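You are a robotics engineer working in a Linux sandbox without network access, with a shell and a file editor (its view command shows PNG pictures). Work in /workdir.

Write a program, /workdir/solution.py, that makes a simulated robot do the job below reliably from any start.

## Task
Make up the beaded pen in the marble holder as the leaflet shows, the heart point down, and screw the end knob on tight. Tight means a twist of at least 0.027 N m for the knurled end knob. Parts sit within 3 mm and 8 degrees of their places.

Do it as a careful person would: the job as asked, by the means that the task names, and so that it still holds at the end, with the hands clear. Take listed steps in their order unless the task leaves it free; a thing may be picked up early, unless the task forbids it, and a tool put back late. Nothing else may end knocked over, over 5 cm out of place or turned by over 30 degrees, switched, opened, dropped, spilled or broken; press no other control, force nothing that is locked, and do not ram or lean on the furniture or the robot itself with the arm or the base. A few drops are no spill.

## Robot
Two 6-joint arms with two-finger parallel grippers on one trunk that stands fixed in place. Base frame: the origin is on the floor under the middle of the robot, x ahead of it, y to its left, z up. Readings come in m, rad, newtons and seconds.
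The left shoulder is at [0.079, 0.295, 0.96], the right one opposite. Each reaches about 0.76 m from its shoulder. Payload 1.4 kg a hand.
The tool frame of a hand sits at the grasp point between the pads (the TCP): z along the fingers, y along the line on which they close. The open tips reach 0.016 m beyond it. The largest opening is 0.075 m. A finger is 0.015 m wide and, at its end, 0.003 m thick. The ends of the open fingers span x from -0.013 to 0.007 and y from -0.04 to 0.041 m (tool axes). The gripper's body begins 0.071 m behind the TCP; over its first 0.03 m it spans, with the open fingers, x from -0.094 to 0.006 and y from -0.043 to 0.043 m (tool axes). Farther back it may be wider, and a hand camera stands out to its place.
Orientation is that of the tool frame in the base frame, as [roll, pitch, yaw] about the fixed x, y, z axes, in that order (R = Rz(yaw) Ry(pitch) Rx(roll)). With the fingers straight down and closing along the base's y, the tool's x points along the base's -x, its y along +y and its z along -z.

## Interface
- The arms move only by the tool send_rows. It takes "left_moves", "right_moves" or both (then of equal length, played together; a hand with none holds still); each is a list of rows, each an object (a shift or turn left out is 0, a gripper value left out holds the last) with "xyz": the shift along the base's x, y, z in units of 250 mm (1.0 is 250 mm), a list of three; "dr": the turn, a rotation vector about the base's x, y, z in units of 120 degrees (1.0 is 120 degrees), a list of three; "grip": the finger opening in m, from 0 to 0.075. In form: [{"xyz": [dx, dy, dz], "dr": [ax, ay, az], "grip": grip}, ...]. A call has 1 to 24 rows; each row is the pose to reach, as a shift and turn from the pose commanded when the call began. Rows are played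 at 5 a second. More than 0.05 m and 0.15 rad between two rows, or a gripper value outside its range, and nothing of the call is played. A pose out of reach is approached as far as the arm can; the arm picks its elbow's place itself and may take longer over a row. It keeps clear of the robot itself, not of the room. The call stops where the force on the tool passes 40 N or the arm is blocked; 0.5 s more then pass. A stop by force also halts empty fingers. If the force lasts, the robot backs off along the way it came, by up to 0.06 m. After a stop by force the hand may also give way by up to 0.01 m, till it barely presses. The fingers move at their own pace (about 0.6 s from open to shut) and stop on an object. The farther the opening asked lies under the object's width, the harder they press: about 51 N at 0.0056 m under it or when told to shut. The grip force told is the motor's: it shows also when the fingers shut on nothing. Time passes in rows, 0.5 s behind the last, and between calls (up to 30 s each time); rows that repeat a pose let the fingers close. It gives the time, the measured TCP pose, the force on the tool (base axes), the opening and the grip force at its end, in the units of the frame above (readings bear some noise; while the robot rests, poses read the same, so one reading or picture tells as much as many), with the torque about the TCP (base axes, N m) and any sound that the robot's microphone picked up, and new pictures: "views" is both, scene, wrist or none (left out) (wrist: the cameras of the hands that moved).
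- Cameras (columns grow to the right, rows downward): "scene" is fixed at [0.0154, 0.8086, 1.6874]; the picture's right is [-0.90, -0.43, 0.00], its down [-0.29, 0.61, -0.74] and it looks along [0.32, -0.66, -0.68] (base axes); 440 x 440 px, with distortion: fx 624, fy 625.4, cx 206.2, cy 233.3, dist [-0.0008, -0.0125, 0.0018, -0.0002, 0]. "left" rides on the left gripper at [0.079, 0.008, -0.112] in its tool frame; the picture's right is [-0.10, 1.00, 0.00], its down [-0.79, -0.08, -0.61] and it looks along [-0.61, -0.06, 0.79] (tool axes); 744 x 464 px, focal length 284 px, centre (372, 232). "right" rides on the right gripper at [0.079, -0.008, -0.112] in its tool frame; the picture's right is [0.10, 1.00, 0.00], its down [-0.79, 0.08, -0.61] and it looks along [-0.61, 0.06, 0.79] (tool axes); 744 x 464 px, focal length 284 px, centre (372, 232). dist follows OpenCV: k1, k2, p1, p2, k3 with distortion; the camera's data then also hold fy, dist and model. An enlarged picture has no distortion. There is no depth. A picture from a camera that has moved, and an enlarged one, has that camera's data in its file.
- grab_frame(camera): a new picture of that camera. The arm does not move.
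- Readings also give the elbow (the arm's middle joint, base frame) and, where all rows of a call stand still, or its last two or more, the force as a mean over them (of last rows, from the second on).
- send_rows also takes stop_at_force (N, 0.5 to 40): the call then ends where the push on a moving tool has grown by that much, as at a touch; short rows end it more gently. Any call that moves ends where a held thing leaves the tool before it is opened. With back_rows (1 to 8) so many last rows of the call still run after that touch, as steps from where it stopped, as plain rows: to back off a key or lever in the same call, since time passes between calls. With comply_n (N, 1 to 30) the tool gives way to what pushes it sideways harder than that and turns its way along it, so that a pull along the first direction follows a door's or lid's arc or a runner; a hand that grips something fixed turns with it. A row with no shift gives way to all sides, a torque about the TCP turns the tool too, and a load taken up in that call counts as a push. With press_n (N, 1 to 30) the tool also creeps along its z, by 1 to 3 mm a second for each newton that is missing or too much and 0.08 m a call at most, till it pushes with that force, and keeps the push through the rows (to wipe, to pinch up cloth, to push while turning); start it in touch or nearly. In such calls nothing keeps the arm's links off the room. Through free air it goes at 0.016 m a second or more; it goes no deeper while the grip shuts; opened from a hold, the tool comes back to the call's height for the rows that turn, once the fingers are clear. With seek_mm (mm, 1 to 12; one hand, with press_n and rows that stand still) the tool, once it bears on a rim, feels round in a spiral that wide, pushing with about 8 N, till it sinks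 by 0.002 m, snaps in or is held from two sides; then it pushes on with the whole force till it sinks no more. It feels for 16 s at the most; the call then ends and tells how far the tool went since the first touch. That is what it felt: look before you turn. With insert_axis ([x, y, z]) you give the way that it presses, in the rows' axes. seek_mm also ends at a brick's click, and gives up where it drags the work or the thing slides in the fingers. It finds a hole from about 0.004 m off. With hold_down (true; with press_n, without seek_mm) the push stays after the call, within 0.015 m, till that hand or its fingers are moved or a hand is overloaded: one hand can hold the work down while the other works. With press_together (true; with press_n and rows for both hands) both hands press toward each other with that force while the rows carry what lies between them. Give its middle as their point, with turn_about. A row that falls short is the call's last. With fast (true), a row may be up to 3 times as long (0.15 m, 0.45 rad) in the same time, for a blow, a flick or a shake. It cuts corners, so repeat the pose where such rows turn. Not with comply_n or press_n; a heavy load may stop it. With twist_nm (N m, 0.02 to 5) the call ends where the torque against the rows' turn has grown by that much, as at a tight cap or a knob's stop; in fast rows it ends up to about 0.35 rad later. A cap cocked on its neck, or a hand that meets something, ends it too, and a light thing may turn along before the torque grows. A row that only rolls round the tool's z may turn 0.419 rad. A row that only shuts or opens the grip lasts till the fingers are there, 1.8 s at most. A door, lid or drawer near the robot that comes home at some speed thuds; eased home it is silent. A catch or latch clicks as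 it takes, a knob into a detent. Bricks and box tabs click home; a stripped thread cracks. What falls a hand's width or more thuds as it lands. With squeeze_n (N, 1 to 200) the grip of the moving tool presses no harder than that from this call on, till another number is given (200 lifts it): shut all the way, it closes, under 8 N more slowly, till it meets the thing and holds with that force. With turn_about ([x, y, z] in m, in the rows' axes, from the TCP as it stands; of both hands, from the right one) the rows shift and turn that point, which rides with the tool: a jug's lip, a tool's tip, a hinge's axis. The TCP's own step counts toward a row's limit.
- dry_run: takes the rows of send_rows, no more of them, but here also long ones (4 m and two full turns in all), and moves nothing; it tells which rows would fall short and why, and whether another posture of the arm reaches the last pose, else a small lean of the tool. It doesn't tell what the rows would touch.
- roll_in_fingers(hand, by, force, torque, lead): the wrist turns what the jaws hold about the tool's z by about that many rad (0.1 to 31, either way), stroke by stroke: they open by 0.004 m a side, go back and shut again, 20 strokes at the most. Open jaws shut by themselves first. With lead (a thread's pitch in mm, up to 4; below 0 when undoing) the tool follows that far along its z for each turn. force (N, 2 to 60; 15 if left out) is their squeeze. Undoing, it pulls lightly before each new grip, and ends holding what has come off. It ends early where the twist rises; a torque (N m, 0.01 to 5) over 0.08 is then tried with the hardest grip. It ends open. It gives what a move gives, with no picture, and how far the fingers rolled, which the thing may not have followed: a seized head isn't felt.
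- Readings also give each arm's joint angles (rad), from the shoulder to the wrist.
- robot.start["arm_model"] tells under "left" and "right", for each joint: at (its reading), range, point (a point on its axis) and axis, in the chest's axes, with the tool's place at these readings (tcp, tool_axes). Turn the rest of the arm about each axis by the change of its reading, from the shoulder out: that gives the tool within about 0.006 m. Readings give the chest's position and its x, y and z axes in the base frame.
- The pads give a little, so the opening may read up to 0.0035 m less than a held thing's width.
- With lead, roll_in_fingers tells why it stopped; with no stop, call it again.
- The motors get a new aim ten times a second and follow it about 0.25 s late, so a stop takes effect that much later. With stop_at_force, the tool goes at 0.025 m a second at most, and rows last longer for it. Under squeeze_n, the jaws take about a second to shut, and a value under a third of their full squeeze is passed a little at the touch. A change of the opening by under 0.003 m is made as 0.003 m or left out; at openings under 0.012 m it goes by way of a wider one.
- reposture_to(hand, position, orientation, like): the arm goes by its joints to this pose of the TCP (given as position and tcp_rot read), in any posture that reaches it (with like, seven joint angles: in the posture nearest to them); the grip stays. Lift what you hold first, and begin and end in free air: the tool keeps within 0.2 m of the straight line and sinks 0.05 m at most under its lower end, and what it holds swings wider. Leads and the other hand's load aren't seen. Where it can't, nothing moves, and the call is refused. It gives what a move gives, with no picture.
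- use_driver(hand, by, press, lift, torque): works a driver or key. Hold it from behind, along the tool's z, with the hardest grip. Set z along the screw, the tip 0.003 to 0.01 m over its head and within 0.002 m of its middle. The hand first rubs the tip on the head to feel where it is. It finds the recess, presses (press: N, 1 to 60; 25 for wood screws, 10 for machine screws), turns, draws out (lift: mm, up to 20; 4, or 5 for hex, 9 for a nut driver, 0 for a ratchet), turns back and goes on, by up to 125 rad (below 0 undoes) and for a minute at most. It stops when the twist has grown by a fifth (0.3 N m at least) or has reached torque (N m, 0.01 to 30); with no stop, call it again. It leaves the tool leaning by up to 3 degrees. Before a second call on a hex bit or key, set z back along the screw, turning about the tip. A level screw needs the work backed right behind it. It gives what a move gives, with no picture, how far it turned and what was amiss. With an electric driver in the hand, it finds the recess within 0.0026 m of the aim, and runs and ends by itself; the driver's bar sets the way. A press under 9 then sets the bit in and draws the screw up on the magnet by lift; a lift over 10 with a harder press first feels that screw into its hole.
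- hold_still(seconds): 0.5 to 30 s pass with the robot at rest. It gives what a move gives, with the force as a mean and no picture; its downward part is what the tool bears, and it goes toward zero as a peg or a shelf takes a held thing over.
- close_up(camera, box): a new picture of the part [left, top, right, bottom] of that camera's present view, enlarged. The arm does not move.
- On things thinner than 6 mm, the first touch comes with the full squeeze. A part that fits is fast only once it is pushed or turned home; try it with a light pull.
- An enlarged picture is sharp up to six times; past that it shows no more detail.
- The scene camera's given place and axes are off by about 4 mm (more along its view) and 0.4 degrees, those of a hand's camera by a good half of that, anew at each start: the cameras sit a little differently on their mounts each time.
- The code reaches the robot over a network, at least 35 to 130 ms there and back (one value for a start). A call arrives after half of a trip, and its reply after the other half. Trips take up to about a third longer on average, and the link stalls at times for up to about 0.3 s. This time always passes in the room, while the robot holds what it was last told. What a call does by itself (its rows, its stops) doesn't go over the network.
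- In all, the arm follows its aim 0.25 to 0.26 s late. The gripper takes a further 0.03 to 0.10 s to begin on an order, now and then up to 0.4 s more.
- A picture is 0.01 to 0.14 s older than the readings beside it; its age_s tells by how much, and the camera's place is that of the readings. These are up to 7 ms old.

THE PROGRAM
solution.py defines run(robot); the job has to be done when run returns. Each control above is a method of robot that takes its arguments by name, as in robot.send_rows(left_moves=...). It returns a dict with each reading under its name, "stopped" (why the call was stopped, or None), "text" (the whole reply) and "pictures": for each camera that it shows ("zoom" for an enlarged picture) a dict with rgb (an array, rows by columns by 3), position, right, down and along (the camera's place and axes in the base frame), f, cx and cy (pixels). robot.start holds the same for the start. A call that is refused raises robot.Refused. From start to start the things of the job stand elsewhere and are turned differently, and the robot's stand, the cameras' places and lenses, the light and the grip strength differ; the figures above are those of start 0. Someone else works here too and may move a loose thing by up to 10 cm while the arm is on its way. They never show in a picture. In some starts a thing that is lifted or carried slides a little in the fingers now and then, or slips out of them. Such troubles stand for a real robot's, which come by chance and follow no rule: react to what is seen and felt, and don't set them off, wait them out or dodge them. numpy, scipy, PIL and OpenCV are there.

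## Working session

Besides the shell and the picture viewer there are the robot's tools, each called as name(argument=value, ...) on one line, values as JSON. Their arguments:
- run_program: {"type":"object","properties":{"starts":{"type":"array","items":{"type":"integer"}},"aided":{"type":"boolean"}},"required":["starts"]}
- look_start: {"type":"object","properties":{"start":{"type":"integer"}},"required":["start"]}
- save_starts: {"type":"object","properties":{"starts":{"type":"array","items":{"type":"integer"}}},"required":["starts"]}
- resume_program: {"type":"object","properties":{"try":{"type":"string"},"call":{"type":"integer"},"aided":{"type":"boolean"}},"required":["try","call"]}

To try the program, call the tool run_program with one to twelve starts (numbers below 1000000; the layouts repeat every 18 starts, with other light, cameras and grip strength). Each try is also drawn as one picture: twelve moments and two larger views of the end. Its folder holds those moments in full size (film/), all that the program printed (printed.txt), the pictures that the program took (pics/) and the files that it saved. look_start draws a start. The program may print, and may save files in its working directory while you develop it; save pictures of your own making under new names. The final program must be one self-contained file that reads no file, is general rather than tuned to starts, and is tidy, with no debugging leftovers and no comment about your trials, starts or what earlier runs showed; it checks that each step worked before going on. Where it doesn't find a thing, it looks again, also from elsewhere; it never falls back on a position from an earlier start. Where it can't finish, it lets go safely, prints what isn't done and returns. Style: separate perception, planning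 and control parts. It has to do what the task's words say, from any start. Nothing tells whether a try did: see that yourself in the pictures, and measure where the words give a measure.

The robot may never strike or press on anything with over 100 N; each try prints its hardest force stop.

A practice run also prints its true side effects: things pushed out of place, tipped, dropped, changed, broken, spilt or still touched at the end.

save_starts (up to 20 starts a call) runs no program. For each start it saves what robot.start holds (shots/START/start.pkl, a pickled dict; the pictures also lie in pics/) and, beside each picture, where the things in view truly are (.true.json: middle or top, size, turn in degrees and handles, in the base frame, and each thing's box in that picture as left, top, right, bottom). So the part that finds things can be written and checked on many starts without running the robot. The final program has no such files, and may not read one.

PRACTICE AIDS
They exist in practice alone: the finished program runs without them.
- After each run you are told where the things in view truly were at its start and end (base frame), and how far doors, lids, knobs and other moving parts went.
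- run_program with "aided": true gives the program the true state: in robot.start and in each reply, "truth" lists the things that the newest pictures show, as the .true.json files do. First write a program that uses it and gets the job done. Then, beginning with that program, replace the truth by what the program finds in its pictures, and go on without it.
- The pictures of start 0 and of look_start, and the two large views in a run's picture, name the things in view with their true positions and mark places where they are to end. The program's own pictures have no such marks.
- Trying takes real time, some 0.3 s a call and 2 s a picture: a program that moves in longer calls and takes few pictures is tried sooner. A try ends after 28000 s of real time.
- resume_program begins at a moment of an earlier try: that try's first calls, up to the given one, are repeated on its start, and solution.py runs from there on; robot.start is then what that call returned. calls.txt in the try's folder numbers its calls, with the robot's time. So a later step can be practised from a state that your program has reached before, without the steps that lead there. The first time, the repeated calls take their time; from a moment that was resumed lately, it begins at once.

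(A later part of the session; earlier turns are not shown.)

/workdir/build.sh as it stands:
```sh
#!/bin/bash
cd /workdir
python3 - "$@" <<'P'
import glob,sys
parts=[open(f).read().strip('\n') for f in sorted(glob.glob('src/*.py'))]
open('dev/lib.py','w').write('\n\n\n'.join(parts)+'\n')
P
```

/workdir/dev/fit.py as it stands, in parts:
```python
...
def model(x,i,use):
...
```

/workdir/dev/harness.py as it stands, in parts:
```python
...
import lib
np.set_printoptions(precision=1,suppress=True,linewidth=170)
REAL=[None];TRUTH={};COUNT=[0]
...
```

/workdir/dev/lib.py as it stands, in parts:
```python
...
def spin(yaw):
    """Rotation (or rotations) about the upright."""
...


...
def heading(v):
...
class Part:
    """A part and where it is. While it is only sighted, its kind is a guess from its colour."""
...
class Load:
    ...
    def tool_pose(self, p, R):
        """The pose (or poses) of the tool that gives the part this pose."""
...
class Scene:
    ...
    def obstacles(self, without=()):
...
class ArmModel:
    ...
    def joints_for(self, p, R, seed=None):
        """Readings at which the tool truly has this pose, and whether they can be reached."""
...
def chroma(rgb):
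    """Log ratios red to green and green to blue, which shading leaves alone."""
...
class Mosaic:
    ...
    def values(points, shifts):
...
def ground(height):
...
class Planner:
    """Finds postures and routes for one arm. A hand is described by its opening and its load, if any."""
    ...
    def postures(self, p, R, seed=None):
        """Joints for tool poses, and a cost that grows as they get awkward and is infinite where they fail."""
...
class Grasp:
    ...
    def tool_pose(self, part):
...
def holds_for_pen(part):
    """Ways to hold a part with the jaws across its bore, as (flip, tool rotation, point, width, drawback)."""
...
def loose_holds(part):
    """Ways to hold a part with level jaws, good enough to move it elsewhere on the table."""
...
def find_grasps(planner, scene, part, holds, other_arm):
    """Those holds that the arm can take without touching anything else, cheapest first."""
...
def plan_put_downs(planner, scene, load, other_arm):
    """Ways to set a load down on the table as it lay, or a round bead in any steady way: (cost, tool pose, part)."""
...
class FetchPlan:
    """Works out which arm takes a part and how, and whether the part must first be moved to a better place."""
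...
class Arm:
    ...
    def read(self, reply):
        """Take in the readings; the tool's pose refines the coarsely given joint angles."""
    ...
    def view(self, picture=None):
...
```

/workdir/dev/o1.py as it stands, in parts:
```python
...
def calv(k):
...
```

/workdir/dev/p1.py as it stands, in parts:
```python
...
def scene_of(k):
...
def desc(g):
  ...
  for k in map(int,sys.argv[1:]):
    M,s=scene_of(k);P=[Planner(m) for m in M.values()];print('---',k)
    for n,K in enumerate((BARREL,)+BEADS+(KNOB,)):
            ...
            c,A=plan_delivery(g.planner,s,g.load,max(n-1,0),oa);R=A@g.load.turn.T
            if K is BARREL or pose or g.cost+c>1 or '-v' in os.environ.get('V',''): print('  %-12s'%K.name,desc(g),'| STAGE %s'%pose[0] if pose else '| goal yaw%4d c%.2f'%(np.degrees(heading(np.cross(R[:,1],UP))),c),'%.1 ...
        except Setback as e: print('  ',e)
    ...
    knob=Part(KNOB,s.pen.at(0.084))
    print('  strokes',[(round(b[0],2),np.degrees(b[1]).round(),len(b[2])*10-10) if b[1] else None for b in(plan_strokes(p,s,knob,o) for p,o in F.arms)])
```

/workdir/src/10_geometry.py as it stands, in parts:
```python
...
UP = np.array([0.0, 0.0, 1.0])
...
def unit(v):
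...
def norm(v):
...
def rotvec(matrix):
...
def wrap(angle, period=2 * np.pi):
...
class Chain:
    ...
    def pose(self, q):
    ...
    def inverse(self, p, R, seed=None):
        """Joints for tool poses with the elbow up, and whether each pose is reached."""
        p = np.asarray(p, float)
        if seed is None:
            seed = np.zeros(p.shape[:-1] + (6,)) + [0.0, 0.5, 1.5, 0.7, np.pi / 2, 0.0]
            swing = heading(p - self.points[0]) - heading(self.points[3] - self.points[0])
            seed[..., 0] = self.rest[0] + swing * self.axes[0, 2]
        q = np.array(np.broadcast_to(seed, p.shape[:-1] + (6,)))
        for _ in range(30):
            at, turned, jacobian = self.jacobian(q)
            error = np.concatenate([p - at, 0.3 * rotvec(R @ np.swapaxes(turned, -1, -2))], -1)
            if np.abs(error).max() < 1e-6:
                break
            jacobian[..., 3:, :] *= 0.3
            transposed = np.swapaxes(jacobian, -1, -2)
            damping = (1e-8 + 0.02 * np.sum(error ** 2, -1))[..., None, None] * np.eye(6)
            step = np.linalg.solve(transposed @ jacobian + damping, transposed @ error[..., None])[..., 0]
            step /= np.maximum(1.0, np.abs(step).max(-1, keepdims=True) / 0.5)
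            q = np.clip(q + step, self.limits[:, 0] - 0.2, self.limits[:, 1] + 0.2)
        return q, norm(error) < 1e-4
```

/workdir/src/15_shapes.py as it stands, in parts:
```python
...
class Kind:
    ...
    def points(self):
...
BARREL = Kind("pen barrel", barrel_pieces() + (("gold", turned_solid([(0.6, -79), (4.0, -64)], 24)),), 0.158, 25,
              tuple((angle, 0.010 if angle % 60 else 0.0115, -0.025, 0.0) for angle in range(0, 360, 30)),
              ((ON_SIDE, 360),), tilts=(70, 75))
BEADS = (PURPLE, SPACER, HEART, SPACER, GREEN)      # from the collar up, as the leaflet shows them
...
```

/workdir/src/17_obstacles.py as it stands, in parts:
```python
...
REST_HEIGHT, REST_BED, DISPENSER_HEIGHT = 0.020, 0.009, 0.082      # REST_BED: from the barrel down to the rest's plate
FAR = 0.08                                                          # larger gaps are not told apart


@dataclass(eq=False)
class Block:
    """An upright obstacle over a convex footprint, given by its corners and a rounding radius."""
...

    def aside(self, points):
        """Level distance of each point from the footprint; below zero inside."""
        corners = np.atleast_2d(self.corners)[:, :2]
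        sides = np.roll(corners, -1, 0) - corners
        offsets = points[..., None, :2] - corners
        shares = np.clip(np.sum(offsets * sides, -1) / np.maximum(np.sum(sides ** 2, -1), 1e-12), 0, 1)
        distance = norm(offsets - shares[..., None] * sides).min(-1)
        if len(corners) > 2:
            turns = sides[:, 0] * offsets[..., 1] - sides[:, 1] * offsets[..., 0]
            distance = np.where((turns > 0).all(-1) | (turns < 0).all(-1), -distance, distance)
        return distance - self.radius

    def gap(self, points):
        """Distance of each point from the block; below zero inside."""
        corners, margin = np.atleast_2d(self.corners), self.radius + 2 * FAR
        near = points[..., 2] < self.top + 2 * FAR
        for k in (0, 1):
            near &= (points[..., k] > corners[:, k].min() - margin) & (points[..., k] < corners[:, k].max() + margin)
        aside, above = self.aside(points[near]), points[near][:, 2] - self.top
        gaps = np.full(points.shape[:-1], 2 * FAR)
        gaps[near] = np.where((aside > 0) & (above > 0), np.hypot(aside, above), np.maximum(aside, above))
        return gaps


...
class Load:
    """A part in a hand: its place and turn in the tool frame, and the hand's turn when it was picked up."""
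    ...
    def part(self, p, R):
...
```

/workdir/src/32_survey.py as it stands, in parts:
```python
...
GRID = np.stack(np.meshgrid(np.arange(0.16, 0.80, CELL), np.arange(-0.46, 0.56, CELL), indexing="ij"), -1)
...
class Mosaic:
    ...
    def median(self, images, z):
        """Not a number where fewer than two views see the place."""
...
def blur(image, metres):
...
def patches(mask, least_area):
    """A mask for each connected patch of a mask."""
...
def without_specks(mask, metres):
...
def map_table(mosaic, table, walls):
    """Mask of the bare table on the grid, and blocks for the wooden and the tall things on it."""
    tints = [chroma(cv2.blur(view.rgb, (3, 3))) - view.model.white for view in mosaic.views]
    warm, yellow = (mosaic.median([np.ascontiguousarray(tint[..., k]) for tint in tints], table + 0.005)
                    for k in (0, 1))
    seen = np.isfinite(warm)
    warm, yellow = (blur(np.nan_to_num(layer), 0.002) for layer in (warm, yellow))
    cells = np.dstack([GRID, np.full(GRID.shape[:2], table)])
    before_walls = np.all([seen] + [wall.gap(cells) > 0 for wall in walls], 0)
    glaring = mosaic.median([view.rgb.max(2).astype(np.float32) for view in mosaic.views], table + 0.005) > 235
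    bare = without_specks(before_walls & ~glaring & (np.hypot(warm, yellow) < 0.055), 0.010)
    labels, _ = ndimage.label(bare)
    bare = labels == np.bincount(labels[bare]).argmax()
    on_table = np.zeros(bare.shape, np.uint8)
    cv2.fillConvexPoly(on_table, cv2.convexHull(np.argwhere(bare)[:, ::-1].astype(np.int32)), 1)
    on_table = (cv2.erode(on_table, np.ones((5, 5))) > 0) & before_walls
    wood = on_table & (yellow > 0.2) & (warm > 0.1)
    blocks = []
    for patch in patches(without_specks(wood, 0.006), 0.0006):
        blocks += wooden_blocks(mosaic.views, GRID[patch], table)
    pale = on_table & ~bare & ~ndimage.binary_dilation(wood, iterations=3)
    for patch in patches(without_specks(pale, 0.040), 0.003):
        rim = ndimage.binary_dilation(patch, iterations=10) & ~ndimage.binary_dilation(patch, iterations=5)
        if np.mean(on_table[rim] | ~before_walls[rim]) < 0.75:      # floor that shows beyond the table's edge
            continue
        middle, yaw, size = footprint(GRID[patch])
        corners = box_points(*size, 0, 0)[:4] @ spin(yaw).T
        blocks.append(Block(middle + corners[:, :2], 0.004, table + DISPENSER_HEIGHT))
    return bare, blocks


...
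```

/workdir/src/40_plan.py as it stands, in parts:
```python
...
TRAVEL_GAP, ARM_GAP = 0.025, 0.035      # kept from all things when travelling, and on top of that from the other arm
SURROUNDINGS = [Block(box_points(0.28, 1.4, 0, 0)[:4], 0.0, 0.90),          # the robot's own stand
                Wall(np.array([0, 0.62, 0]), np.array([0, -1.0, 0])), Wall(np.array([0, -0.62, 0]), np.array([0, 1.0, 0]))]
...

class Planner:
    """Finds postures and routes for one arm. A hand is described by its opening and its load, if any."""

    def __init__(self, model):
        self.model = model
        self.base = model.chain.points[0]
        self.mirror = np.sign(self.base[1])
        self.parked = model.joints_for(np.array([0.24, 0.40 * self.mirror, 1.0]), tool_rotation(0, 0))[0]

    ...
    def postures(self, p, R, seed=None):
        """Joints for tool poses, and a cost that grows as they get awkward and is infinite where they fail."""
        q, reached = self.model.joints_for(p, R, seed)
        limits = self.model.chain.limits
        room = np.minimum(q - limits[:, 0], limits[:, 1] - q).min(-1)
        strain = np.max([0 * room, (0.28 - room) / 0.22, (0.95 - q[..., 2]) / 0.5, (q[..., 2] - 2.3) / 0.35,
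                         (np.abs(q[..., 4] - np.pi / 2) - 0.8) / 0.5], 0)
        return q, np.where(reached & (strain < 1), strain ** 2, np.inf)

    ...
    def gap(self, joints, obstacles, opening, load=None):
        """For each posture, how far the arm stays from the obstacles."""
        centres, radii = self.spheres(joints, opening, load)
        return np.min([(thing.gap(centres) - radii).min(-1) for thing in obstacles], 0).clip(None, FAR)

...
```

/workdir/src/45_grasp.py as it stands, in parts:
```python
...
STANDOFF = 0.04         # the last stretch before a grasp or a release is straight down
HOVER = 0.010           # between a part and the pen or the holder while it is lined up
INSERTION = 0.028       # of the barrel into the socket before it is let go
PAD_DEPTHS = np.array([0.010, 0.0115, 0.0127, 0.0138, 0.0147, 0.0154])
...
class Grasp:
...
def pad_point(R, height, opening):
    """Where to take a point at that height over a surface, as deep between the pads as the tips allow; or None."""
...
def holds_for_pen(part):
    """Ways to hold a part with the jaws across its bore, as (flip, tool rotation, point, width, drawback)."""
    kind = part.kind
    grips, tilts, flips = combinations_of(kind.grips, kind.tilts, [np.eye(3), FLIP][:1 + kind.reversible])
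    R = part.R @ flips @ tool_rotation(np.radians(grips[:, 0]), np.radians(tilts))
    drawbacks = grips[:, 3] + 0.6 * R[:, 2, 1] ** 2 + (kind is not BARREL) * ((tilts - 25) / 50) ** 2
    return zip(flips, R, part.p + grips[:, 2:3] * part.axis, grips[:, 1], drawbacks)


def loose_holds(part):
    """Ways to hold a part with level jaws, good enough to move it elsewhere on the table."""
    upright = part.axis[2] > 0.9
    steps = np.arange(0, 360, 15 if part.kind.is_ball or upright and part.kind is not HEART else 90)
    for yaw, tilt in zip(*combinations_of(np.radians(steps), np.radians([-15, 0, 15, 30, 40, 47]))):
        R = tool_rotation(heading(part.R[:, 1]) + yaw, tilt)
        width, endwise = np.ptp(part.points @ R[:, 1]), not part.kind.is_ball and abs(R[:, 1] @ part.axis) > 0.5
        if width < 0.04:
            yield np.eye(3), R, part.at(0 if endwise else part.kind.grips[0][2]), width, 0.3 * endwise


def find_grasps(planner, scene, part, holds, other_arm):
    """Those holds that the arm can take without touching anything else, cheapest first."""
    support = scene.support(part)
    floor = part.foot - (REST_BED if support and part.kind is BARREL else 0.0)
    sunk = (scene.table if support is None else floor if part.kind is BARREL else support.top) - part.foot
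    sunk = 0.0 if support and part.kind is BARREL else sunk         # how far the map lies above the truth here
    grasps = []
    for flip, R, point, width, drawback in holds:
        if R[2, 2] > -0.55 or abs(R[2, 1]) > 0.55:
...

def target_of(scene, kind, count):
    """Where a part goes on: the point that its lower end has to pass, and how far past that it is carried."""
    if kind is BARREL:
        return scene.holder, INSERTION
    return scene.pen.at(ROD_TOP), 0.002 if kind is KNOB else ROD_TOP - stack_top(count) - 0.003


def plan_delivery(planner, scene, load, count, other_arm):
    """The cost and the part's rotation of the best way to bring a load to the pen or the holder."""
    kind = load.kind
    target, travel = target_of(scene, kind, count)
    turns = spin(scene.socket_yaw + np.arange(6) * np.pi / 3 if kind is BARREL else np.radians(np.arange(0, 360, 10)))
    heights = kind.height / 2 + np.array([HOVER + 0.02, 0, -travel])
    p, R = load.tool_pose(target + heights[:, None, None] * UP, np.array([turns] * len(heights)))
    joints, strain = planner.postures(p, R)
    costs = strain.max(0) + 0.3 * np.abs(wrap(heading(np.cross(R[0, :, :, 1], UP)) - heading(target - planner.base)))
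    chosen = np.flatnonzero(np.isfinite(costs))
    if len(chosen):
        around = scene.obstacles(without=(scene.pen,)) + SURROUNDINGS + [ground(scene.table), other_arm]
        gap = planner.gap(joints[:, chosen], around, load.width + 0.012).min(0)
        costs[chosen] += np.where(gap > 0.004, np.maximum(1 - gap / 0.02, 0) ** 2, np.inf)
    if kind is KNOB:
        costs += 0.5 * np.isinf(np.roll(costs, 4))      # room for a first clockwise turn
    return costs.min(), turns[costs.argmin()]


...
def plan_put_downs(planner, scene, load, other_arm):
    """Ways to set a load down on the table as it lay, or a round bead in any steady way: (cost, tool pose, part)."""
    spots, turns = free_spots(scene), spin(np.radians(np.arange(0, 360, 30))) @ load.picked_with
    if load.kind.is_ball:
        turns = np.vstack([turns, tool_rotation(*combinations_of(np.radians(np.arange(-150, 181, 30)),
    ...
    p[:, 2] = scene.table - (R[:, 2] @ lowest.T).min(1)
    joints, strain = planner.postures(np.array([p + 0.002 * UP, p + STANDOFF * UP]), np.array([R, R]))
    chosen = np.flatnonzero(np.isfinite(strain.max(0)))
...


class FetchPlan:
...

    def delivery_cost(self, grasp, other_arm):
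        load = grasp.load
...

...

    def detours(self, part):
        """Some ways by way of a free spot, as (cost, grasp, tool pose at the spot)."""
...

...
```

```bash
cd /workdir; export OMP_NUM_THREADS=1 OPENBLAS_NUM_THREADS=1; python3 -m cProfile -s cumtime dev/p1.py 3 2>&1 | head -30; cat > dev/q.py <<'EOF'
from p1 import *
for k in (0,17,10,12,14):
    M,s=scene_of(k);P=[Planner(m) for m in M.values()];part=[p for p in s.parts if p.kind is BARREL][0];F=FetchPlan(P,s,0)
    print('---',k,s.holder)
    for pl,oa in F.arms:
        G=find_grasps(pl,s,part,holds_for_pen(part),oa)
        for g in G[:4]: print(desc(g))
        if pl.model.side=='right' and not G: continue
        load=G[0].load
        turns=spin(np.radians(np.arange(0,360,15)));p,R=load.tool_pose(s.holder+(0.079-0.028)*UP,turns)
        q,c=pl.postures(p,R);q,ok=pl.model.joints_for(p,R)
        for i in np.flatnonzero(ok):
            gaps=[pl.gap(q[i],[t],0.024) for t in s.obstacles()+SURROUNDINGS+[ground(s.table),oa]]
            print('   yaw%5d'%np.degrees(heading(np.cross(R[i][:,1],UP))),q[i],'%.2f'%c[i],np.argmin(gaps)-len(s.obstacles()),'%.3f'%min(gaps))
EOF
python3 dev/q.py
```

```text
--- 3
  pen barrel   l yaw -85 tilt-19 lean  0 hold 70 w11.5 o23 gz1.4 c0.23 | goal yaw   9 c0.34 0.5s
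  strokes [(np.float64(0.77), np.float64(20.0), 100), (np.float64(1.04), np.float64(50.0), 100)]
         1537368 function calls (1520820 primitive calls) in 47.810 seconds

   Ordered by: cumulative time

   ncalls  tottime  percall  cumtime  percall filename:lineno(function)
    442/1    0.013    0.000   47.817   47.817 {built-in method builtins.exec}
        1    0.001    0.001   47.817   47.817 p1.py:1(<module>)
        7    0.000    0.000   45.017    6.431 lib.py:1610(best)
        7    0.003    0.000   45.017    6.431 lib.py:1588(direct)
       14    0.180    0.013   43.362    3.097 lib.py:1471(find_grasps)
       94    0.419    0.004   37.310    0.397 lib.py:1315(gap)
     1046   10.054    0.010   34.808    0.033 lib.py:313(gap)
     1102   14.558    0.013   24.504    0.022 lib.py:301(aside)
       53    0.005    0.000    8.209    0.155 lib.py:1283(postures)
       55    0.005    0.000    8.208    0.149 lib.py:466(joints_for)
       55    1.176    0.021    8.033    0.146 lib.py:148(inverse)
    62609    7.956    0.000    7.956    0.000 {method 'reduce' of 'numpy.ufunc' objects}
     1527    0.017    0.000    5.036    0.003 lib.py:38(norm)
     1721    2.314    0.001    5.023    0.003 _linalg.py:2623(norm)
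     1554    0.188    0.000    4.350    0.003 lib.py:142(jacobian)
     1865    3.758    0.002    4.128    0.002 lib.py:125(forward)
     3937    0.021    0.000    3.061    0.001 fromnumeric.py:2338(sum)
     4084    0.026    0.000    3.045    0.001 fromnumeric.py:69(_wrapreduction)
       64    0.007    0.000    2.915    0.046 __init__.py:1(<module>)
       27    0.004    0.000    2.364    0.088 lib.py:1511(plan_delivery)
       36    0.001    0.000    1.639    0.046 lib.py:1581(delivery_cost)
     1554    0.961    0.001    1.544    0.001 lib.py:48(rotvec)
--- 0 [0.4 0.3 0.8]
l yaw -76 tilt-19 lean 29 hold 70 w10.0 o22 gz2.9 c0.33
l yaw -76 tilt-14 lean 29 hold 75 w10.0 o22 gz5.0 c0.34
l yaw -76 tilt-14 lean  0 hold 75 w11.5 o23 gz3.5 c0.36
l yaw -76 tilt-19 lean 29 hold 70 w10.0 o16 gz1.4 c0.54
   yaw   29 [ 0.5  0.4  2.7 -1.   2.5  0.5] inf 3 0.013
   yaw   45 [ 0.6  0.4  2.5 -0.3  2.7  1. ] 0.45 3 0.013
   yaw   59 [0.6 0.6 2.1 0.6 2.8 1.7] 0.63 3 0.013
   yaw  -75 [-0.3  0.6  2.   0.7  0.3 -1.8] 0.78 3 0.013
   yaw  -60 [-0.3  0.4  2.5 -0.3  0.4 -1. ] 0.63 3 0.013
   yaw  -45 [-0.3  0.4  2.7 -0.9  0.6 -0.5] inf 3 0.013
   yaw  -29 [-0.2  0.5  2.9 -1.4  0.9 -0.3] inf 3 0.013
   yaw   14 [ 0.4  0.5  2.9 -1.4  2.2  0.3] inf 3 0.013
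--- 17 [0.3 0.2 0.8]
l yaw-101 tilt-14 lean  0 hold 75 w11.5 o23 gz3.5 c0.41
l yaw-101 tilt-14 lean  0 hold 75 w11.5 o17 gz3.5 c0.48
l yaw-101 tilt-19 lean  0 hold 70 w11.5 o17 gz1.4 c0.53
l yaw-101 tilt-19 lean  0 hold 70 w11.5 o23 gz1.4 c0.60
   yaw   14 [ 1.2  0.3  2.9 -0.6  2.9  1.1] inf 0 -0.037
   yaw  -75 [-0.2  0.3  2.8 -0.2  0.3 -1.4] inf 3 -0.002
--- 10 [0.3 0.2 0.8]
l yaw -67 tilt-19 lean  0 hold 70 w11.5 o23 gz1.4 c0.15
l yaw -67 tilt-14 lean  0 hold 75 w11.5 o23 gz3.5 c0.15
l yaw -67 tilt-19 lean 29 hold 70 w10.0 o22 gz2.9 c0.32
l yaw -67 tilt-14 lean 29 hold 75 w10.0 o22 gz5.0 c0.33
   yaw   15 [ 1.1  0.3  2.8 -0.6  2.7  1. ] inf 0 -0.016
   yaw   29 [1.1 0.4 2.4 0.3 2.8 1.7] 0.77 0 -0.002
   yaw  -90 [-0.   0.4  2.4  0.3  0.4 -1.6] 0.66 3 0.012
   yaw  -75 [-0.   0.3  2.8 -0.6  0.4 -0.9] inf 3 0.012
r yaw -67 tilt-19 lean 29 hold 70 w10.0 o22 gz2.9 c1.43
r yaw -67 tilt-19 lean 29 hold 70 w10.0 o16 gz1.4 c1.63
   yaw   29 [ 1.2  0.8  2.  -0.7  2.2  0.3] 0.00 0 -0.003
   yaw   45 [ 1.1  0.7  2.1 -0.9  1.9  0.1] 0.00 3 0.012
   yaw   59 [ 1.   0.7  2.2 -0.9  1.5 -0. ] 0.00 3 0.012
   yaw   75 [ 0.9  0.7  2.1 -0.9  1.2 -0.1] 0.00 3 0.012
   yaw   89 [ 0.8  0.8  2.  -0.7  0.9 -0.3] 0.00 3 0.012
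   yaw  105 [ 0.8  0.8  1.8 -0.4  0.6 -0.5] 0.11 3 0.012
   yaw  119 [ 0.7  0.9  1.5  0.2  0.4 -1. ] 0.54 3 0.012
   yaw  135 [ 0.7  1.4  0.5  1.4  0.3 -1.7] 0.79 3 0.012
   yaw  -15 [1.3 1.3 0.8 1.2 2.8 1.6] 0.70 0 -0.016
   yaw    0 [1.3 0.9 1.5 0.1 2.7 0.9] 0.43 0 -0.018
   yaw   14 [ 1.3  0.8  1.9 -0.4  2.5  0.5] 0.05 0 -0.016
--- 12 [0.4 0.2 0.8]
l yaw -62 tilt-19 lean 29 hold 70 w10.0 o22 gz2.9 c0.52
l yaw -62 tilt-14 lean 29 hold 75 w10.0 o22 gz5.0 c0.57
l yaw -62 tilt-19 lean 29 hold 70 w10.0 o16 gz1.4 c0.81
l yaw -62 tilt-14 lean 29 hold 75 w10.0 o16 gz3.5 c0.90
   yaw   29 [ 0.6  0.5  2.4 -0.7  2.6  0.7] 0.23 3 0.012
   yaw   44 [0.7 0.6 2.1 0.1 2.8 1.3] 0.65 3 0.012
   yaw   59 [0.7 0.8 1.6 1.  2.8 2. ] 0.85 3 0.012
   yaw  -90 [-0.1  0.8  1.7  0.9  0.4 -1.9] 0.66 3 0.012
   yaw  -75 [-0.1  0.6  2.2 -0.   0.4 -1.2] 0.64 3 0.012
   yaw  -60 [-0.1  0.5  2.5 -0.7  0.6 -0.6] 0.21 3 0.012
   yaw  -45 [-0.   0.5  2.6 -1.2  0.8 -0.3] 0.91 3 0.012
   yaw  -29 [ 0.1  0.6  2.7 -1.4  1.2 -0.1] inf 3 0.012
   yaw  -15 [ 0.3  0.6  2.8 -1.4  1.6  0. ] inf 3 0.012
   yaw    0 [ 0.4  0.5  2.7 -1.4  2.   0.2] inf 3 0.012
   yaw   14 [ 0.6  0.5  2.6 -1.1  2.3  0.4] 0.84 3 0.012
--- 14 [0.4 0.2 0.8]
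l yaw -91 tilt-19 lean  0 hold 70 w11.5 o23 gz1.4 c0.26
l yaw -91 tilt-14 lean  0 hold 75 w11.5 o23 gz3.5 c0.26
l yaw -91 tilt-14 lean 29 hold 75 w10.0 o22 gz5.0 c0.44
l yaw -91 tilt-19 lean  0 hold 70 w11.5 o17 gz1.4 c0.51
   yaw    0 [ 0.5  0.5  2.8 -1.5  2.   0.1] inf 3 0.012
   yaw   15 [ 0.6  0.5  2.7 -1.2  2.4  0.3] inf 3 0.012
   yaw   29 [ 0.7  0.5  2.5 -0.7  2.6  0.7] 0.46 3 0.012
   yaw   45 [0.7 0.5 2.2 0.2 2.8 1.3] 0.65 3 0.012
   yaw   59 [0.7 0.8 1.8 1.  2.7 2. ] 0.88 3 0.012
   yaw  -75 [-0.1  0.5  2.3 -0.1  0.4 -1.3] 0.70 3 0.012
   yaw  -59 [-0.1  0.5  2.6 -0.8  0.5 -0.7] 0.71 3 0.012
   yaw  -45 [-0.   0.5  2.8 -1.3  0.8 -0.4] inf 3 0.012
```

```bash
cd /workdir; python3 - <<'EOF'
s=open('/workdir/src/17_obstacles.py').read()
s=s.replace("FAR = 0.08                                                          # larger gaps are not told apart","FAR = 0.04                                                          # larger gaps are not told apart")
a=s.index("    def aside(self, points):");b=s.index("@dataclass(eq=False)\nclass Wall")
s=s[:a]+'''    def aside(self, points):
        """Level distance of each point from the footprint; below zero inside."""
        corners = np.atleast_2d(self.corners) @ np.array([1, 1j, 0])[:self.corners.shape[-1]]
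        offsets = (points[..., 0] + 1j * points[..., 1])[..., None] - corners
        sides = np.roll(corners, -1) - corners
        shares = offsets * sides.conj() / np.maximum(np.abs(sides) ** 2, 1e-12)
        inside = (shares.imag > 0).all(-1) | (shares.imag < 0).all(-1)
        return np.abs(offsets - shares.real.clip(0, 1) * sides).min(-1) * np.where(inside, -1, 1) - self.radius

    def gap(self, points, radii=0.0):
        """Distance of each point or sphere from the block; below zero inside."""
        corners, margin = np.atleast_2d(self.corners), self.radius + radii + FAR
        near = points[..., 2] < self.top + radii + FAR
        for k in (0, 1):
            near &= (points[..., k] > corners[:, k].min() - margin) & (points[..., k] < corners[:, k].max() + margin)
        aside, above = self.aside(points[near]), points[near][:, 2] - self.top
        gaps = np.full(points.shape[:-1], np.inf)
        gaps[near] = np.where((aside > 0) & (above > 0), np.hypot(aside, above), np.maximum(aside, above))
        return np.minimum(gaps - radii, FAR)


'''+s[b:]
s=s.replace('''    def gap(self, points):
        offsets = points - self.middle
        beside = np.abs(offsets @ unit(np.cross(self.normal, UP))) - self.half_width
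        return np.maximum(offsets @ self.normal, beside)''','''    def gap(self, points, radii=0.0):
        along = unit(np.cross(self.normal, UP))
        beside = np.abs(points @ along - self.middle @ along) - self.half_width
        return np.maximum(points @ self.normal - self.middle @ self.normal, beside) - radii''')
open('/workdir/src/17_obstacles.py','w').write(s)

s=open('/workdir/src/40_plan.py').read()
a=s.index("    def gap(self, points):\n        reach");b=s.index("class Planner")
s=s[:a]+'''    def gap(self, points, radii=0.0):
        reach = self.radii[:, None] + np.max(radii) + ARM_GAP + FAR
        near = np.all((points > (self.centres - reach).min(0)) & (points < (self.centres + reach).max(0)), -1)
        gaps = np.full(points.shape[:-1], np.inf)
        gaps[near] = (cdist(points[near], self.centres) - self.radii).min(1) - ARM_GAP
        return np.minimum(gaps - radii, FAR)


'''+s[b:]
s=s.replace("return np.min([(thing.gap(centres) - radii).min(-1) for thing in obstacles], 0).clip(None, FAR)","return np.min([thing.gap(centres, radii).min(-1) for thing in obstacles], 0).clip(None, FAR)")
s=s.replace("(q[..., 2] - 2.3) / 0.35,","(q[..., 2] - 2.3) / 0.55,").replace("(np.abs(q[..., 4] - np.pi / 2) - 0.8) / 0.5]","(np.abs(q[..., 4] - np.pi / 2) - 0.8) / 0.55]")
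open('/workdir/src/40_plan.py','w').write(s)

s=open('/workdir/src/10_geometry.py').read()
a=s.index("        q = np.array(np.broadcast_to(seed, p.shape[:-1] + (6,)))")
s=s[:a]+'''        shape = p.shape[:-1]
        q = np.array(np.broadcast_to(seed, shape + (6,))).reshape(-1, 6)
        p, R = p.reshape(-1, 3), np.broadcast_to(R, shape + (3, 3)).reshape(-1, 3, 3)
        busy, misses = np.arange(len(p)), np.full(len(p), np.inf)
        for attempt in range(30):
            at, turned, jacobian = self.jacobian(q[busy])
            error = np.hstack([p[busy] - at, 0.3 * rotvec(R[busy] @ np.swapaxes(turned, 1, 2))])
            gaining = (norm(error) > 1e-6) & ((norm(error) < 0.95 * misses[busy]) | (attempt < 8))
            misses[busy] = norm(error)
            busy, error, jacobian = busy[gaining], error[gaining], jacobian[gaining] * np.repeat([1, 0.3], 3)[:, None]
            if not len(busy):
                break
            transposed = np.swapaxes(jacobian, 1, 2)
            damping = (1e-8 + 0.02 * np.sum(error ** 2, 1))[:, None, None] * np.eye(6)
            step = np.linalg.solve(transposed @ jacobian + damping, transposed @ error[..., None])[..., 0]
            step /= np.maximum(1.0, np.abs(step).max(1, keepdims=True) / 0.5)
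            q[busy] = np.clip(q[busy] + step, self.limits[:, 0] - 0.2, self.limits[:, 1] + 0.2)
        return q.reshape(shape + (6,)), misses.reshape(shape) < 1e-4
'''
open('/workdir/src/10_geometry.py','w').write(s)

s=open('/workdir/src/15_shapes.py').read()
s=s.replace("-0.025, 0.0) for angle","-0.031, 0.0) for angle").replace("tilts=(70, 75)","tilts=(60, 65, 70)")
open('/workdir/src/15_shapes.py','w').write(s)

s=open('/workdir/src/45_grasp.py').read()
s=s.replace("INSERTION = 0.028","INSERTION = 0.026")
s=s.replace("(kind is not BARREL) * ((tilts - 25) / 50) ** 2","((tilts - (68 if kind is BARREL else 25)) / 50) ** 2")
a=s.index("def find_grasps(");b=s.index("def target_of")
s=s[:a]+'''def candidate_grasps(planner, part, holds, floor):
    """Each hold whose fingertips stay above the floor, with roomy and with snug jaws, cheapest first."""
    grasps = []
    for flip, R, point, width, drawback in holds:
        if R[2, 2] > -0.55 or abs(R[2, 1]) > 0.55:
            continue
        swerve = abs(wrap(np.arctan2(-R[0, 1], R[1, 1]) - heading(point - planner.base)))
        for spare, snugness in ((0.012, 0.0), (0.006, 0.25)):
            pad = pad_point(R, point[2] - floor, width + spare)
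            if pad is not None and swerve < 2.3:
                load = Load(part.kind, pad + (part.p - point) @ R, R.T @ part.R @ flip, width, R)
                cost = drawback + snugness + 30 * (pad[2] - PAD_DEPTHS[0]) + 0.15 * swerve
                grasps.append(Grasp(planner, load, flip, round(width + spare, 3), cost))
    return sorted(grasps, key=lambda grasp: grasp.cost)


def find_grasps(planner, scene, part, holds, other_arm, onward_cost=lambda load: 0.0, worst=np.inf):
    """The cheapest holds that the arm can take without touching anything else, best first."""
    support = scene.support(part)
    if support and part.kind is BARREL:
        floor, sunk = part.foot - REST_BED, 0.0
    else:       # the map is taken to be out by as much as the part's foot is off its support
        floor, sunk = part.foot, (support.top if support else scene.table) - part.foot
    around = scene.obstacles(without=(part, support)) + SURROUNDINGS + [other_arm]
    lifts = (sunk + np.array([0, 0.3, 1]) * STANDOFF)[:, None, None] * UP
    waiting, found = candidate_grasps(planner, part, holds, floor), []
    while waiting and waiting[0].cost < min([worst] + [grasp.cost for grasp in found]):
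        batch, waiting = waiting[:48], waiting[48:]
        p, R = map(np.array, zip(*(grasp.tool_pose(part) for grasp in batch)))
        joints, strain = planner.postures(p + lifts, R)
        for opening in {grasp.opening for grasp in batch}:
            chosen = np.flatnonzero(np.isfinite(strain.max(0)) & [grasp.opening == opening for grasp in batch])
            if len(chosen):
                gaps = planner.gap(joints[:, chosen], around, opening).min(0)
                clear = (gaps > 0.001) & (planner.gap(joints[0, chosen], [ground(floor + sunk)], opening) > 0)
                for k, gap in zip(chosen[clear], gaps[clear]):
                    cost = batch[k].cost + strain[:, k].max() + 1.5 * max(1 - gap / 0.009, 0) ** 2
                    if cost < worst and np.isfinite(onward_cost(batch[k].load)):
                        found.append(replace(batch[k], cost=cost + onward_cost(batch[k].load)))
    return sorted(found, key=lambda grasp: grasp.cost)


'''+s[b:]
a=s.index("    def delivery_cost(");b=s.index("    def detours(")
s=s[:a]+'''    def delivery_cost(self, planner, other_arm, load):
        key = (planner, *np.round(load.turn[:, 2], 2), round(load.width, 4))
        if key not in self.deliveries:
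            self.deliveries[key] = plan_delivery(planner, self.scene, load, self.count, other_arm)[0]
        return self.deliveries[key]

    def direct(self, scene, part):
        """The cost and the grasp of the best way straight to the pen."""
        best = (np.inf, None)
        for planner, other_arm in sorted(self.arms, key=lambda arm: norm(arm[0].base - part.p)):
            onward = functools.partial(self.delivery_cost, planner, other_arm)
            for grasp in find_grasps(planner, scene, part, holds_for_pen(part), other_arm, onward, best[0])[:1]:
                best = min(best, (grasp.cost, grasp), key=lambda way: way[0])
        return best

'''+s[b:]
s=s.replace("np.array([turns] * len(heights)))\n    joints, strain = planner.postures(p, R)","turns)\n    joints, strain = planner.postures(p, R)").replace("np.cross(R[0, :, :, 1], UP)","np.cross(R[:, :, 1], UP)")
s=s.replace("np.array([p + 0.002 * UP, p + STANDOFF * UP]), np.array([R, R]))","np.array([p + 0.002 * UP, p + STANDOFF * UP]), R)")
open('/workdir/src/45_grasp.py','w').write(s)
s=open('/workdir/dev/p1.py').read()
s=s.replace("g.cost+c>1","g.cost>1").replace("np.set_printoptions","#").replace("'| STAGE %s'%pose[0]","'| STAGE %s'%(pose[0]*1000).round()").replace("    print('  strokes'","    if 0:print('  strokes'").replace("print('---',k)","print('---',k,flush=True)")
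open('/workdir/dev/p1.py','w').write(s)
EOF
./build.sh; export OMP_NUM_THREADS=1 OPENBLAS_NUM_THREADS=1
time (timeout 500 python3 dev/p1.py 0 1 2 3 4 5 6 7 8 > /tmp/a.txt 2>&1 & timeout 500 python3 dev/p1.py 9 10 11 12 13 14 15 16 17 > /tmp/b.txt 2>&1; wait); cat /tmp/a.txt /tmp/b.txt
```

```text
--- 0
  pen barrel   l yaw -76 tilt-24 lean 29 hold 65 w10.0 o22 gz-1.6 c1.32 | goal yaw  25 c0.96 0.2s
--- 1
  pen barrel   l yaw -78 tilt-24 lean  0 hold 65 w11.5 o24 gz-3.1 c0.49 | goal yaw -45 c0.26 0.2s
--- 2
  pen barrel   l yaw -60 tilt-24 lean 29 hold 65 w10.0 o22 gz-1.6 c0.49 | goal yaw -21 c0.15 0.1s
--- 3
  pen barrel   l yaw -85 tilt-24 lean  0 hold 65 w11.5 o24 gz-3.1 c0.54 | goal yaw -51 c0.31 0.1s
--- 4
  pen barrel   l yaw -98 tilt-24 lean 29 hold 65 w10.0 o22 gz-1.6 c0.98 | goal yaw  29 c0.56 0.1s
--- 5
  pen barrel   l yaw -71 tilt-24 lean 29 hold 65 w10.0 o22 gz-1.6 c0.64 | goal yaw   1 c0.24 0.1s
--- 6
  pen barrel   l yaw-109 tilt-24 lean 29 hold 65 w10.0 o22 gz-1.6 c0.66 | goal yaw -33 c0.19 0.1s
--- 7
  pen barrel   l yaw -54 tilt-19 lean 29 hold 70 w10.0 o22 gz0.9 c0.98 | goal yaw -39 c0.47 0.1s
   there is no way to take the end knob
--- 8
  pen barrel   l yaw -86 tilt-29 lean  0 hold 59 w11.5 o24 gz-5.5 c0.51 | goal yaw -27 c0.23 0.1s
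--- 9
  pen barrel   l yaw -47 tilt-24 lean  0 hold 65 w11.5 o24 gz-3.1 c0.26 | goal yaw -39 c0.21 0.2s
   there is no way to take the purple bead
--- 10
  pen barrel   l yaw -67 tilt-29 lean  0 hold 59 w11.5 o24 gz-5.5 c0.87 | goal yaw-102 c0.69 0.2s
   there is no way to take the end knob
--- 11
  pen barrel   l yaw-119 tilt-24 lean  0 hold 65 w11.5 o24 gz-3.1 c0.60 | goal yaw   0 c0.33 0.2s
--- 12
  pen barrel   l yaw -62 tilt-24 lean 29 hold 65 w10.0 o22 gz-1.6 c1.23 | goal yaw -47 c0.55 0.1s
--- 13
  pen barrel   l yaw -91 tilt-29 lean  0 hold 59 w11.5 o24 gz-5.5 c0.46 | goal yaw -33 c0.26 0.2s
--- 14
  pen barrel   l yaw -91 tilt-29 lean  0 hold 59 w11.5 o24 gz-5.5 c0.78 | goal yaw -65 c0.50 0.1s
  purple bead  l yaw -46 tilt 46 lean  0 hold114 w16.0 o22 gz11.5 c1.15 | STAGE [394.  38. 750.] 2.8s
--- 15
  pen barrel   l yaw -96 tilt-29 lean  0 hold 59 w11.5 o24 gz-5.5 c0.54 | goal yaw  11 c0.27 0.1s
--- 16
  pen barrel   l yaw -63 tilt-24 lean  0 hold 65 w11.5 o24 gz-3.1 c0.35 | goal yaw -29 c0.18 0.1s
--- 17
  pen barrel   r yaw  78 tilt 40 lean  0 hold-49 w11.5 o24 gz-9.9 c0.14 | STAGE [411.  65. 750.] 1.6s
real	0m41.547s
user	1m16.902s
sys	0m1.469s
```

```bash
cd /workdir; export OMP_NUM_THREADS=1 OPENBLAS_NUM_THREADS=1; python3 dev/s2.py /workdir/a.png 7 9 10 >/dev/null; cat > dev/q.py <<'EOF'
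from p1 import *
np.set_printoptions(precision=3)
for k,K in ((7,KNOB),(9,PURPLE),(10,KNOB)):
    M,s=scene_of(k);P=[Planner(m) for m in M.values()];part=[p for p in s.parts if p.kind is K][0]
    print('---',k,part.p,part.axis,s.support(part),s.table)
    print([(t['name'],t['centre'],t['yaw'],t['tilt'],t['size']) for t in calv(k)[3] if t['name'] in('knurled end knob','purple bead','bead board','washi dispenser')])
    for b in s.obstacles(without=(part,)):
        if b.gap(part.p[None])[0]<0.035: print(type(b).__name__,b.gap(part.p[None]),getattr(b,'top',0)-s.table,getattr(b,'corners',np.zeros(1)).ravel())
    s.pen=Part(BARREL,s.holder+(ROD_TOP-SOCKET_DEPTH)*UP);F=FetchPlan(P,s,0)
    for pl,oa in F.arms:
        for g in find_grasps(pl,s,part,loose_holds(part),oa)[:3]: print(desc(g),len(plan_put_downs(pl,s,g.load,oa)))
k=17
M,s=scene_of(k);P=[Planner(m) for m in M.values()];part=[p for p in s.parts if p.kind is BARREL][0];F=FetchPlan(P,s,0);pl,oa=F.arms[0]
load=[g for g in candidate_grasps(pl,part,holds_for_pen(part),part.foot-0.009) if g.load.turn[2,2]<-0.49][0].load
turns=spin(np.radians(np.arange(0,360,7.5)));p,R=load.tool_pose(s.holder+(0.079-0.026)*UP,turns)
q,c=pl.postures(p,R);q,ok=pl.model.joints_for(p,R);print(np.degrees(s.socket_yaw))
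for i in np.flatnonzero(ok):
    gaps=[pl.gap(q[i],[t],0.024) for t in s.obstacles()+SURROUNDINGS+[ground(s.table),oa]]
    print('   yaw%5d'%np.degrees(heading(np.cross(R[i][:,1],UP))),q[i],'%.2f'%c[i],np.argmin(gaps)-len(s.obstacles()),'%.3f'%min(gaps))
EOF
python3 dev/q.py
```

```text
--- 7 [ 0.527 -0.157  0.738] [ 0.208 -0.978  0.   ] None 0.731
[('purple bead', [0.425, -0.029, 0.747], 131.0, 0, [0.016, 0.016, 0.014]), ('knurled end knob', [0.515, -0.156, 0.747], -78.0, 90, [0.014, 0.014, 0.016]), ('bead board', [0.457, -0.169, 0.748], -80.0, 0, [0.136, 0.1, 0.017]), ('washi dispenser', [0.487, -0.32, 0.78], -90.0, 0, [0.11, 0.105, 0.08])]
Block [0.007] 0.012979579388771034 [ 0.41  -0.112  0.744  0.433 -0.246  0.744  0.531 -0.229  0.744  0.509 -0.095  0.744]
Block [0.027] 0.019948315163925256 [ 0.498 -0.166  0.751]
--- 9 [0.568 0.073 0.738] [0.782 0.611 0.122] None 0.731
[('purple bead', [0.573, 0.068, 0.747], -142.0, 97, [0.016, 0.016, 0.014]), ('knurled end knob', [0.657, -0.009, 0.748], 171.0, 0, [0.014, 0.014, 0.016]), ('bead board', [0.598, -0.053, 0.748], -45.0, 0, [0.136, 0.1, 0.017]), ('washi dispenser', [0.712, -0.164, 0.78], -45.0, 0, [0.11, 0.105, 0.08])]
Block [0.024] 0.04400000000000004 [0.502 0.074 0.775]
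--- 10 [ 0.518 -0.215  0.743] [0. 0. 1.] None 0.735
[('purple bead', [0.551, -0.088, 0.747], -9.0, 0, [0.016, 0.016, 0.014]), ('knurled end knob', [0.517, -0.214, 0.748], 79.0, 0, [0.014, 0.014, 0.016]), ('bead board', [0.435, -0.11, 0.748], -90.0, 0, [0.136, 0.1, 0.017]), ('washi dispenser', [0.438, -0.27, 0.78], -90.0, 0, [0.11, 0.105, 0.08])]
Block [0.004] 0.08199999999999996 [ 0.388 -0.217  0.384 -0.343  0.509 -0.346  0.513 -0.221]
-5.0
   yaw    7 [ 0.999  0.023  2.971 -0.605  2.504  0.78 ] inf 0 -0.027
   yaw   14 [ 1.035  0.056  2.853 -0.322  2.591  1.024] inf 0 -0.024
   yaw   22 [ 1.054  0.124  2.72  -0.029  2.64   1.291] 0.58 0 -0.018
   yaw   29 [1.059 0.214 2.581 0.252 2.654 1.559] 0.26 0 -0.010
   yaw   37 [1.053 0.311 2.447 0.504 2.638 1.804] 0.24 0 0.000
   yaw   45 [1.039 0.402 2.322 0.716 2.601 2.014] inf -1 0.012
   yaw  -97 [-0.058  0.355  2.386  0.609  0.584 -1.97 ] 0.75 -1 0.012
   yaw  -90 [-0.068  0.26   2.516  0.376  0.558 -1.741] 0.15 -1 0.012
   yaw  -82 [-0.068  0.165  2.654  0.107  0.557 -1.481] 0.41 -1 0.012
   yaw  -75 [-0.056  0.084  2.791 -0.183  0.589 -1.21 ] 0.80 -1 0.012
   yaw  -67 [-0.029  0.033  2.917 -0.473  0.658 -0.954] inf -1 0.012
```

View /workdir/a.png

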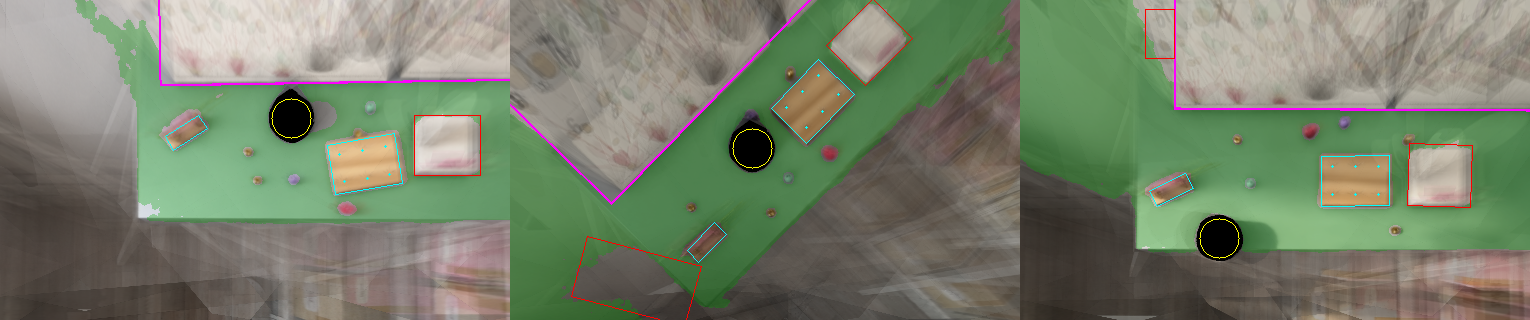

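```bash
cd /workdir; python3 - <<'EOF'
s=open('/workdir/src/32_survey.py').read()
s=s.replace('''    tints = [chroma(cv2.blur(view.rgb, (3, 3))) - view.model.white for view in mosaic.views]
    warm, yellow = (mosaic.median([np.ascontiguousarray(tint[..., k]) for tint in tints], table + 0.005)
                    for k in (0, 1))
    seen = np.isfinite(warm)
    warm, yellow = (blur(np.nan_to_num(layer), 0.002) for layer in (warm, yellow))
    cells = np.dstack([GRID, np.full(GRID.shape[:2], table)])
    before_walls = np.all([seen] + [wall.gap(cells) > 0 for wall in walls], 0)
    glaring = mosaic.median([view.rgb.max(2).astype(np.float32) for view in mosaic.views], table + 0.005) > 235
    bare = without_specks(before_walls & ~glaring & (np.hypot(warm, yellow) < 0.055), 0.010)
''','''    tints = np.array([chroma(cv2.blur(view.rgb, (3, 3))) - view.model.white for view in mosaic.views], np.float32)
    brightness = [view.rgb.max(2).astype(np.float32) for view in mosaic.views]

    def tint_at(z):
        """The two chroma layers, and where they are seen and show the table's grey."""
        layers = [mosaic.median(np.ascontiguousarray(tints[..., k]), z) for k in (0, 1)]
        smooth = [blur(np.nan_to_num(layer), 0.002) for layer in layers]
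        return *smooth, np.isfinite(layers[0]), (np.hypot(*smooth) < 0.055) & (mosaic.median(brightness, z) < 235)

    warm, yellow, seen, grey = tint_at(table + 0.005)
    cells = np.dstack([GRID, np.full(GRID.shape[:2], table)])
    before_walls = np.all([seen] + [wall.gap(cells) > 0 for wall in walls], 0)
    bare = without_specks(before_walls & grey, 0.010)
''')
s=s.replace('''    for patch in patches(without_specks(pale, 0.040), 0.003):
''','''    pale &= ~without_specks(tint_at(table + 0.022)[3], 0.010)       # less the table that its height hides
    for patch in patches(without_specks(pale, 0.040), 0.003):
''')
open('/workdir/src/32_survey.py','w').write(s)
s=open('/workdir/src/45_grasp.py').read()
s=s.replace('''        if width < 0.04:
            yield np.eye(3), R, part.at(0 if endwise else part.kind.grips[0][2]), width, 0.3 * endwise
''','''        if width > 0.04:
            continue
        for aside in (0, -0.003, 0.003) if endwise else (0,):
            point = part.at(0 if endwise else part.kind.grips[0][2]) + aside * np.cross(R[:, 1], UP)
            yield np.eye(3), R, point, width, 0.3 * endwise + 100 * abs(aside)
''')
open('/workdir/src/45_grasp.py','w').write(s)
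EOF
./build.sh; export OMP_NUM_THREADS=1 OPENBLAS_NUM_THREADS=1; rm cache/scene*.pkl
cat > dev/q.py <<'EOF'
from p1 import *
np.set_printoptions(precision=3)
for k in map(int,sys.argv[1:]):
    M,s=scene_of(k);T,off=calv(k)[3],calv(k)[5]
    d=[t for t in T if t['name']=='washi dispenser'][0];b=[t for t in T if t['name']=='bead board'][0]
    out=[]
    for t in(d,b):
        c=np.array(t['centre'])+off;R=spin(np.radians(t['yaw']))
        B=[x for x in s.blocks if x.corners.ndim>1 and x.aside(c)<0]
        if not B: out.append('MISSING');continue
        C=(np.column_stack([B[0].corners[:,:2],np.zeros(4)])-c)@R;h=np.array(t['size'][:2])/2
        out.append('%s %s top %.0f'%(np.round((-C[:,:2].min(0)-h)*1000),np.round((C[:,:2].max(0)-h)*1000),(B[0].top-s.table)*1000))
    print(k,out,len([x for x in s.blocks if x.top>s.table+0.05]))
EOF
python3 dev/q.py 0 1 2 3 4 5 6 7 8 > /tmp/a.txt 2>&1 & python3 dev/q.py 9 10 11 12 13 14 15 16 17 > /tmp/b.txt 2>&1; wait; cat /tmp/a.txt /tmp/b.txt
```

```text
0 ['[-6. -2.] [-4. -9.] top 82', '[-0. -1.] [0. 2.] top 7'] 1
1 ['[-1. -3.] [-7. -4.] top 82', '[ 0. -2.] [-0.  2.] top 11'] 1
2 ['[-2. -4.] [4. 3.] top 82', '[-1. -5.] [1. 5.] top 11'] 1
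3 ['[ 1. -0.] [1. 3.] top 82', '[-1. -2.] [1. 2.] top 8'] 2
4 ['[-1. -1.] [-3.  8.] top 82', '[-0. -2.] [0. 2.] top 9'] 1
5 ['[-1.  2.] [-1.  3.] top 82', '[ 0. -1.] [0. 2.] top 8'] 1
6 ['[11.  1.] [-1. -2.] top 82', '[ 0. -2.] [0. 3.] top 10'] 1
7 ['[-4. -2.] [10.  5.] top 82', '[-1. -1.] [2. 2.] top 13'] 1
8 ['[-4. -5.] [0. 4.] top 82', '[ 1. -2.] [-0.  3.] top 9'] 1
9 ['[ 6. -1.] [-7.  4.] top 82', '[-1. -3.] [2. 3.] top 7'] 2
10 ['[-2.  1.] [-0.  2.] top 82', '[-0. -1.] [1. 1.] top 11'] 2
11 ['[-7. -1.] [9. 2.] top 82', '[-4. -1.] [5. 2.] top 12'] 1
12 ['[2. 3.] [-0.  6.] top 82', '[ 0. -2.] [-0.  2.] top 9'] 2
13 ['[-3. -1.] [ 5. -2.] top 82', '[-3. -1.] [3. 1.] top 12'] 1
14 ['[ 2. -2.] [-2.  5.] top 82', '[ 1. -2.] [-0.  2.] top 9'] 1
15 ['[ 1. -1.] [-1. -2.] top 82', '[ 0. -3.] [0. 3.] top 9'] 2
16 ['[ 2. -1.] [2. 9.] top 82', '[-1. -3.] [1. 3.] top 11'] 1
17 ['[ 1. -3.] [-1. -2.] top 82', '[-1. -0.] [1. 1.] top 9'] 2
```

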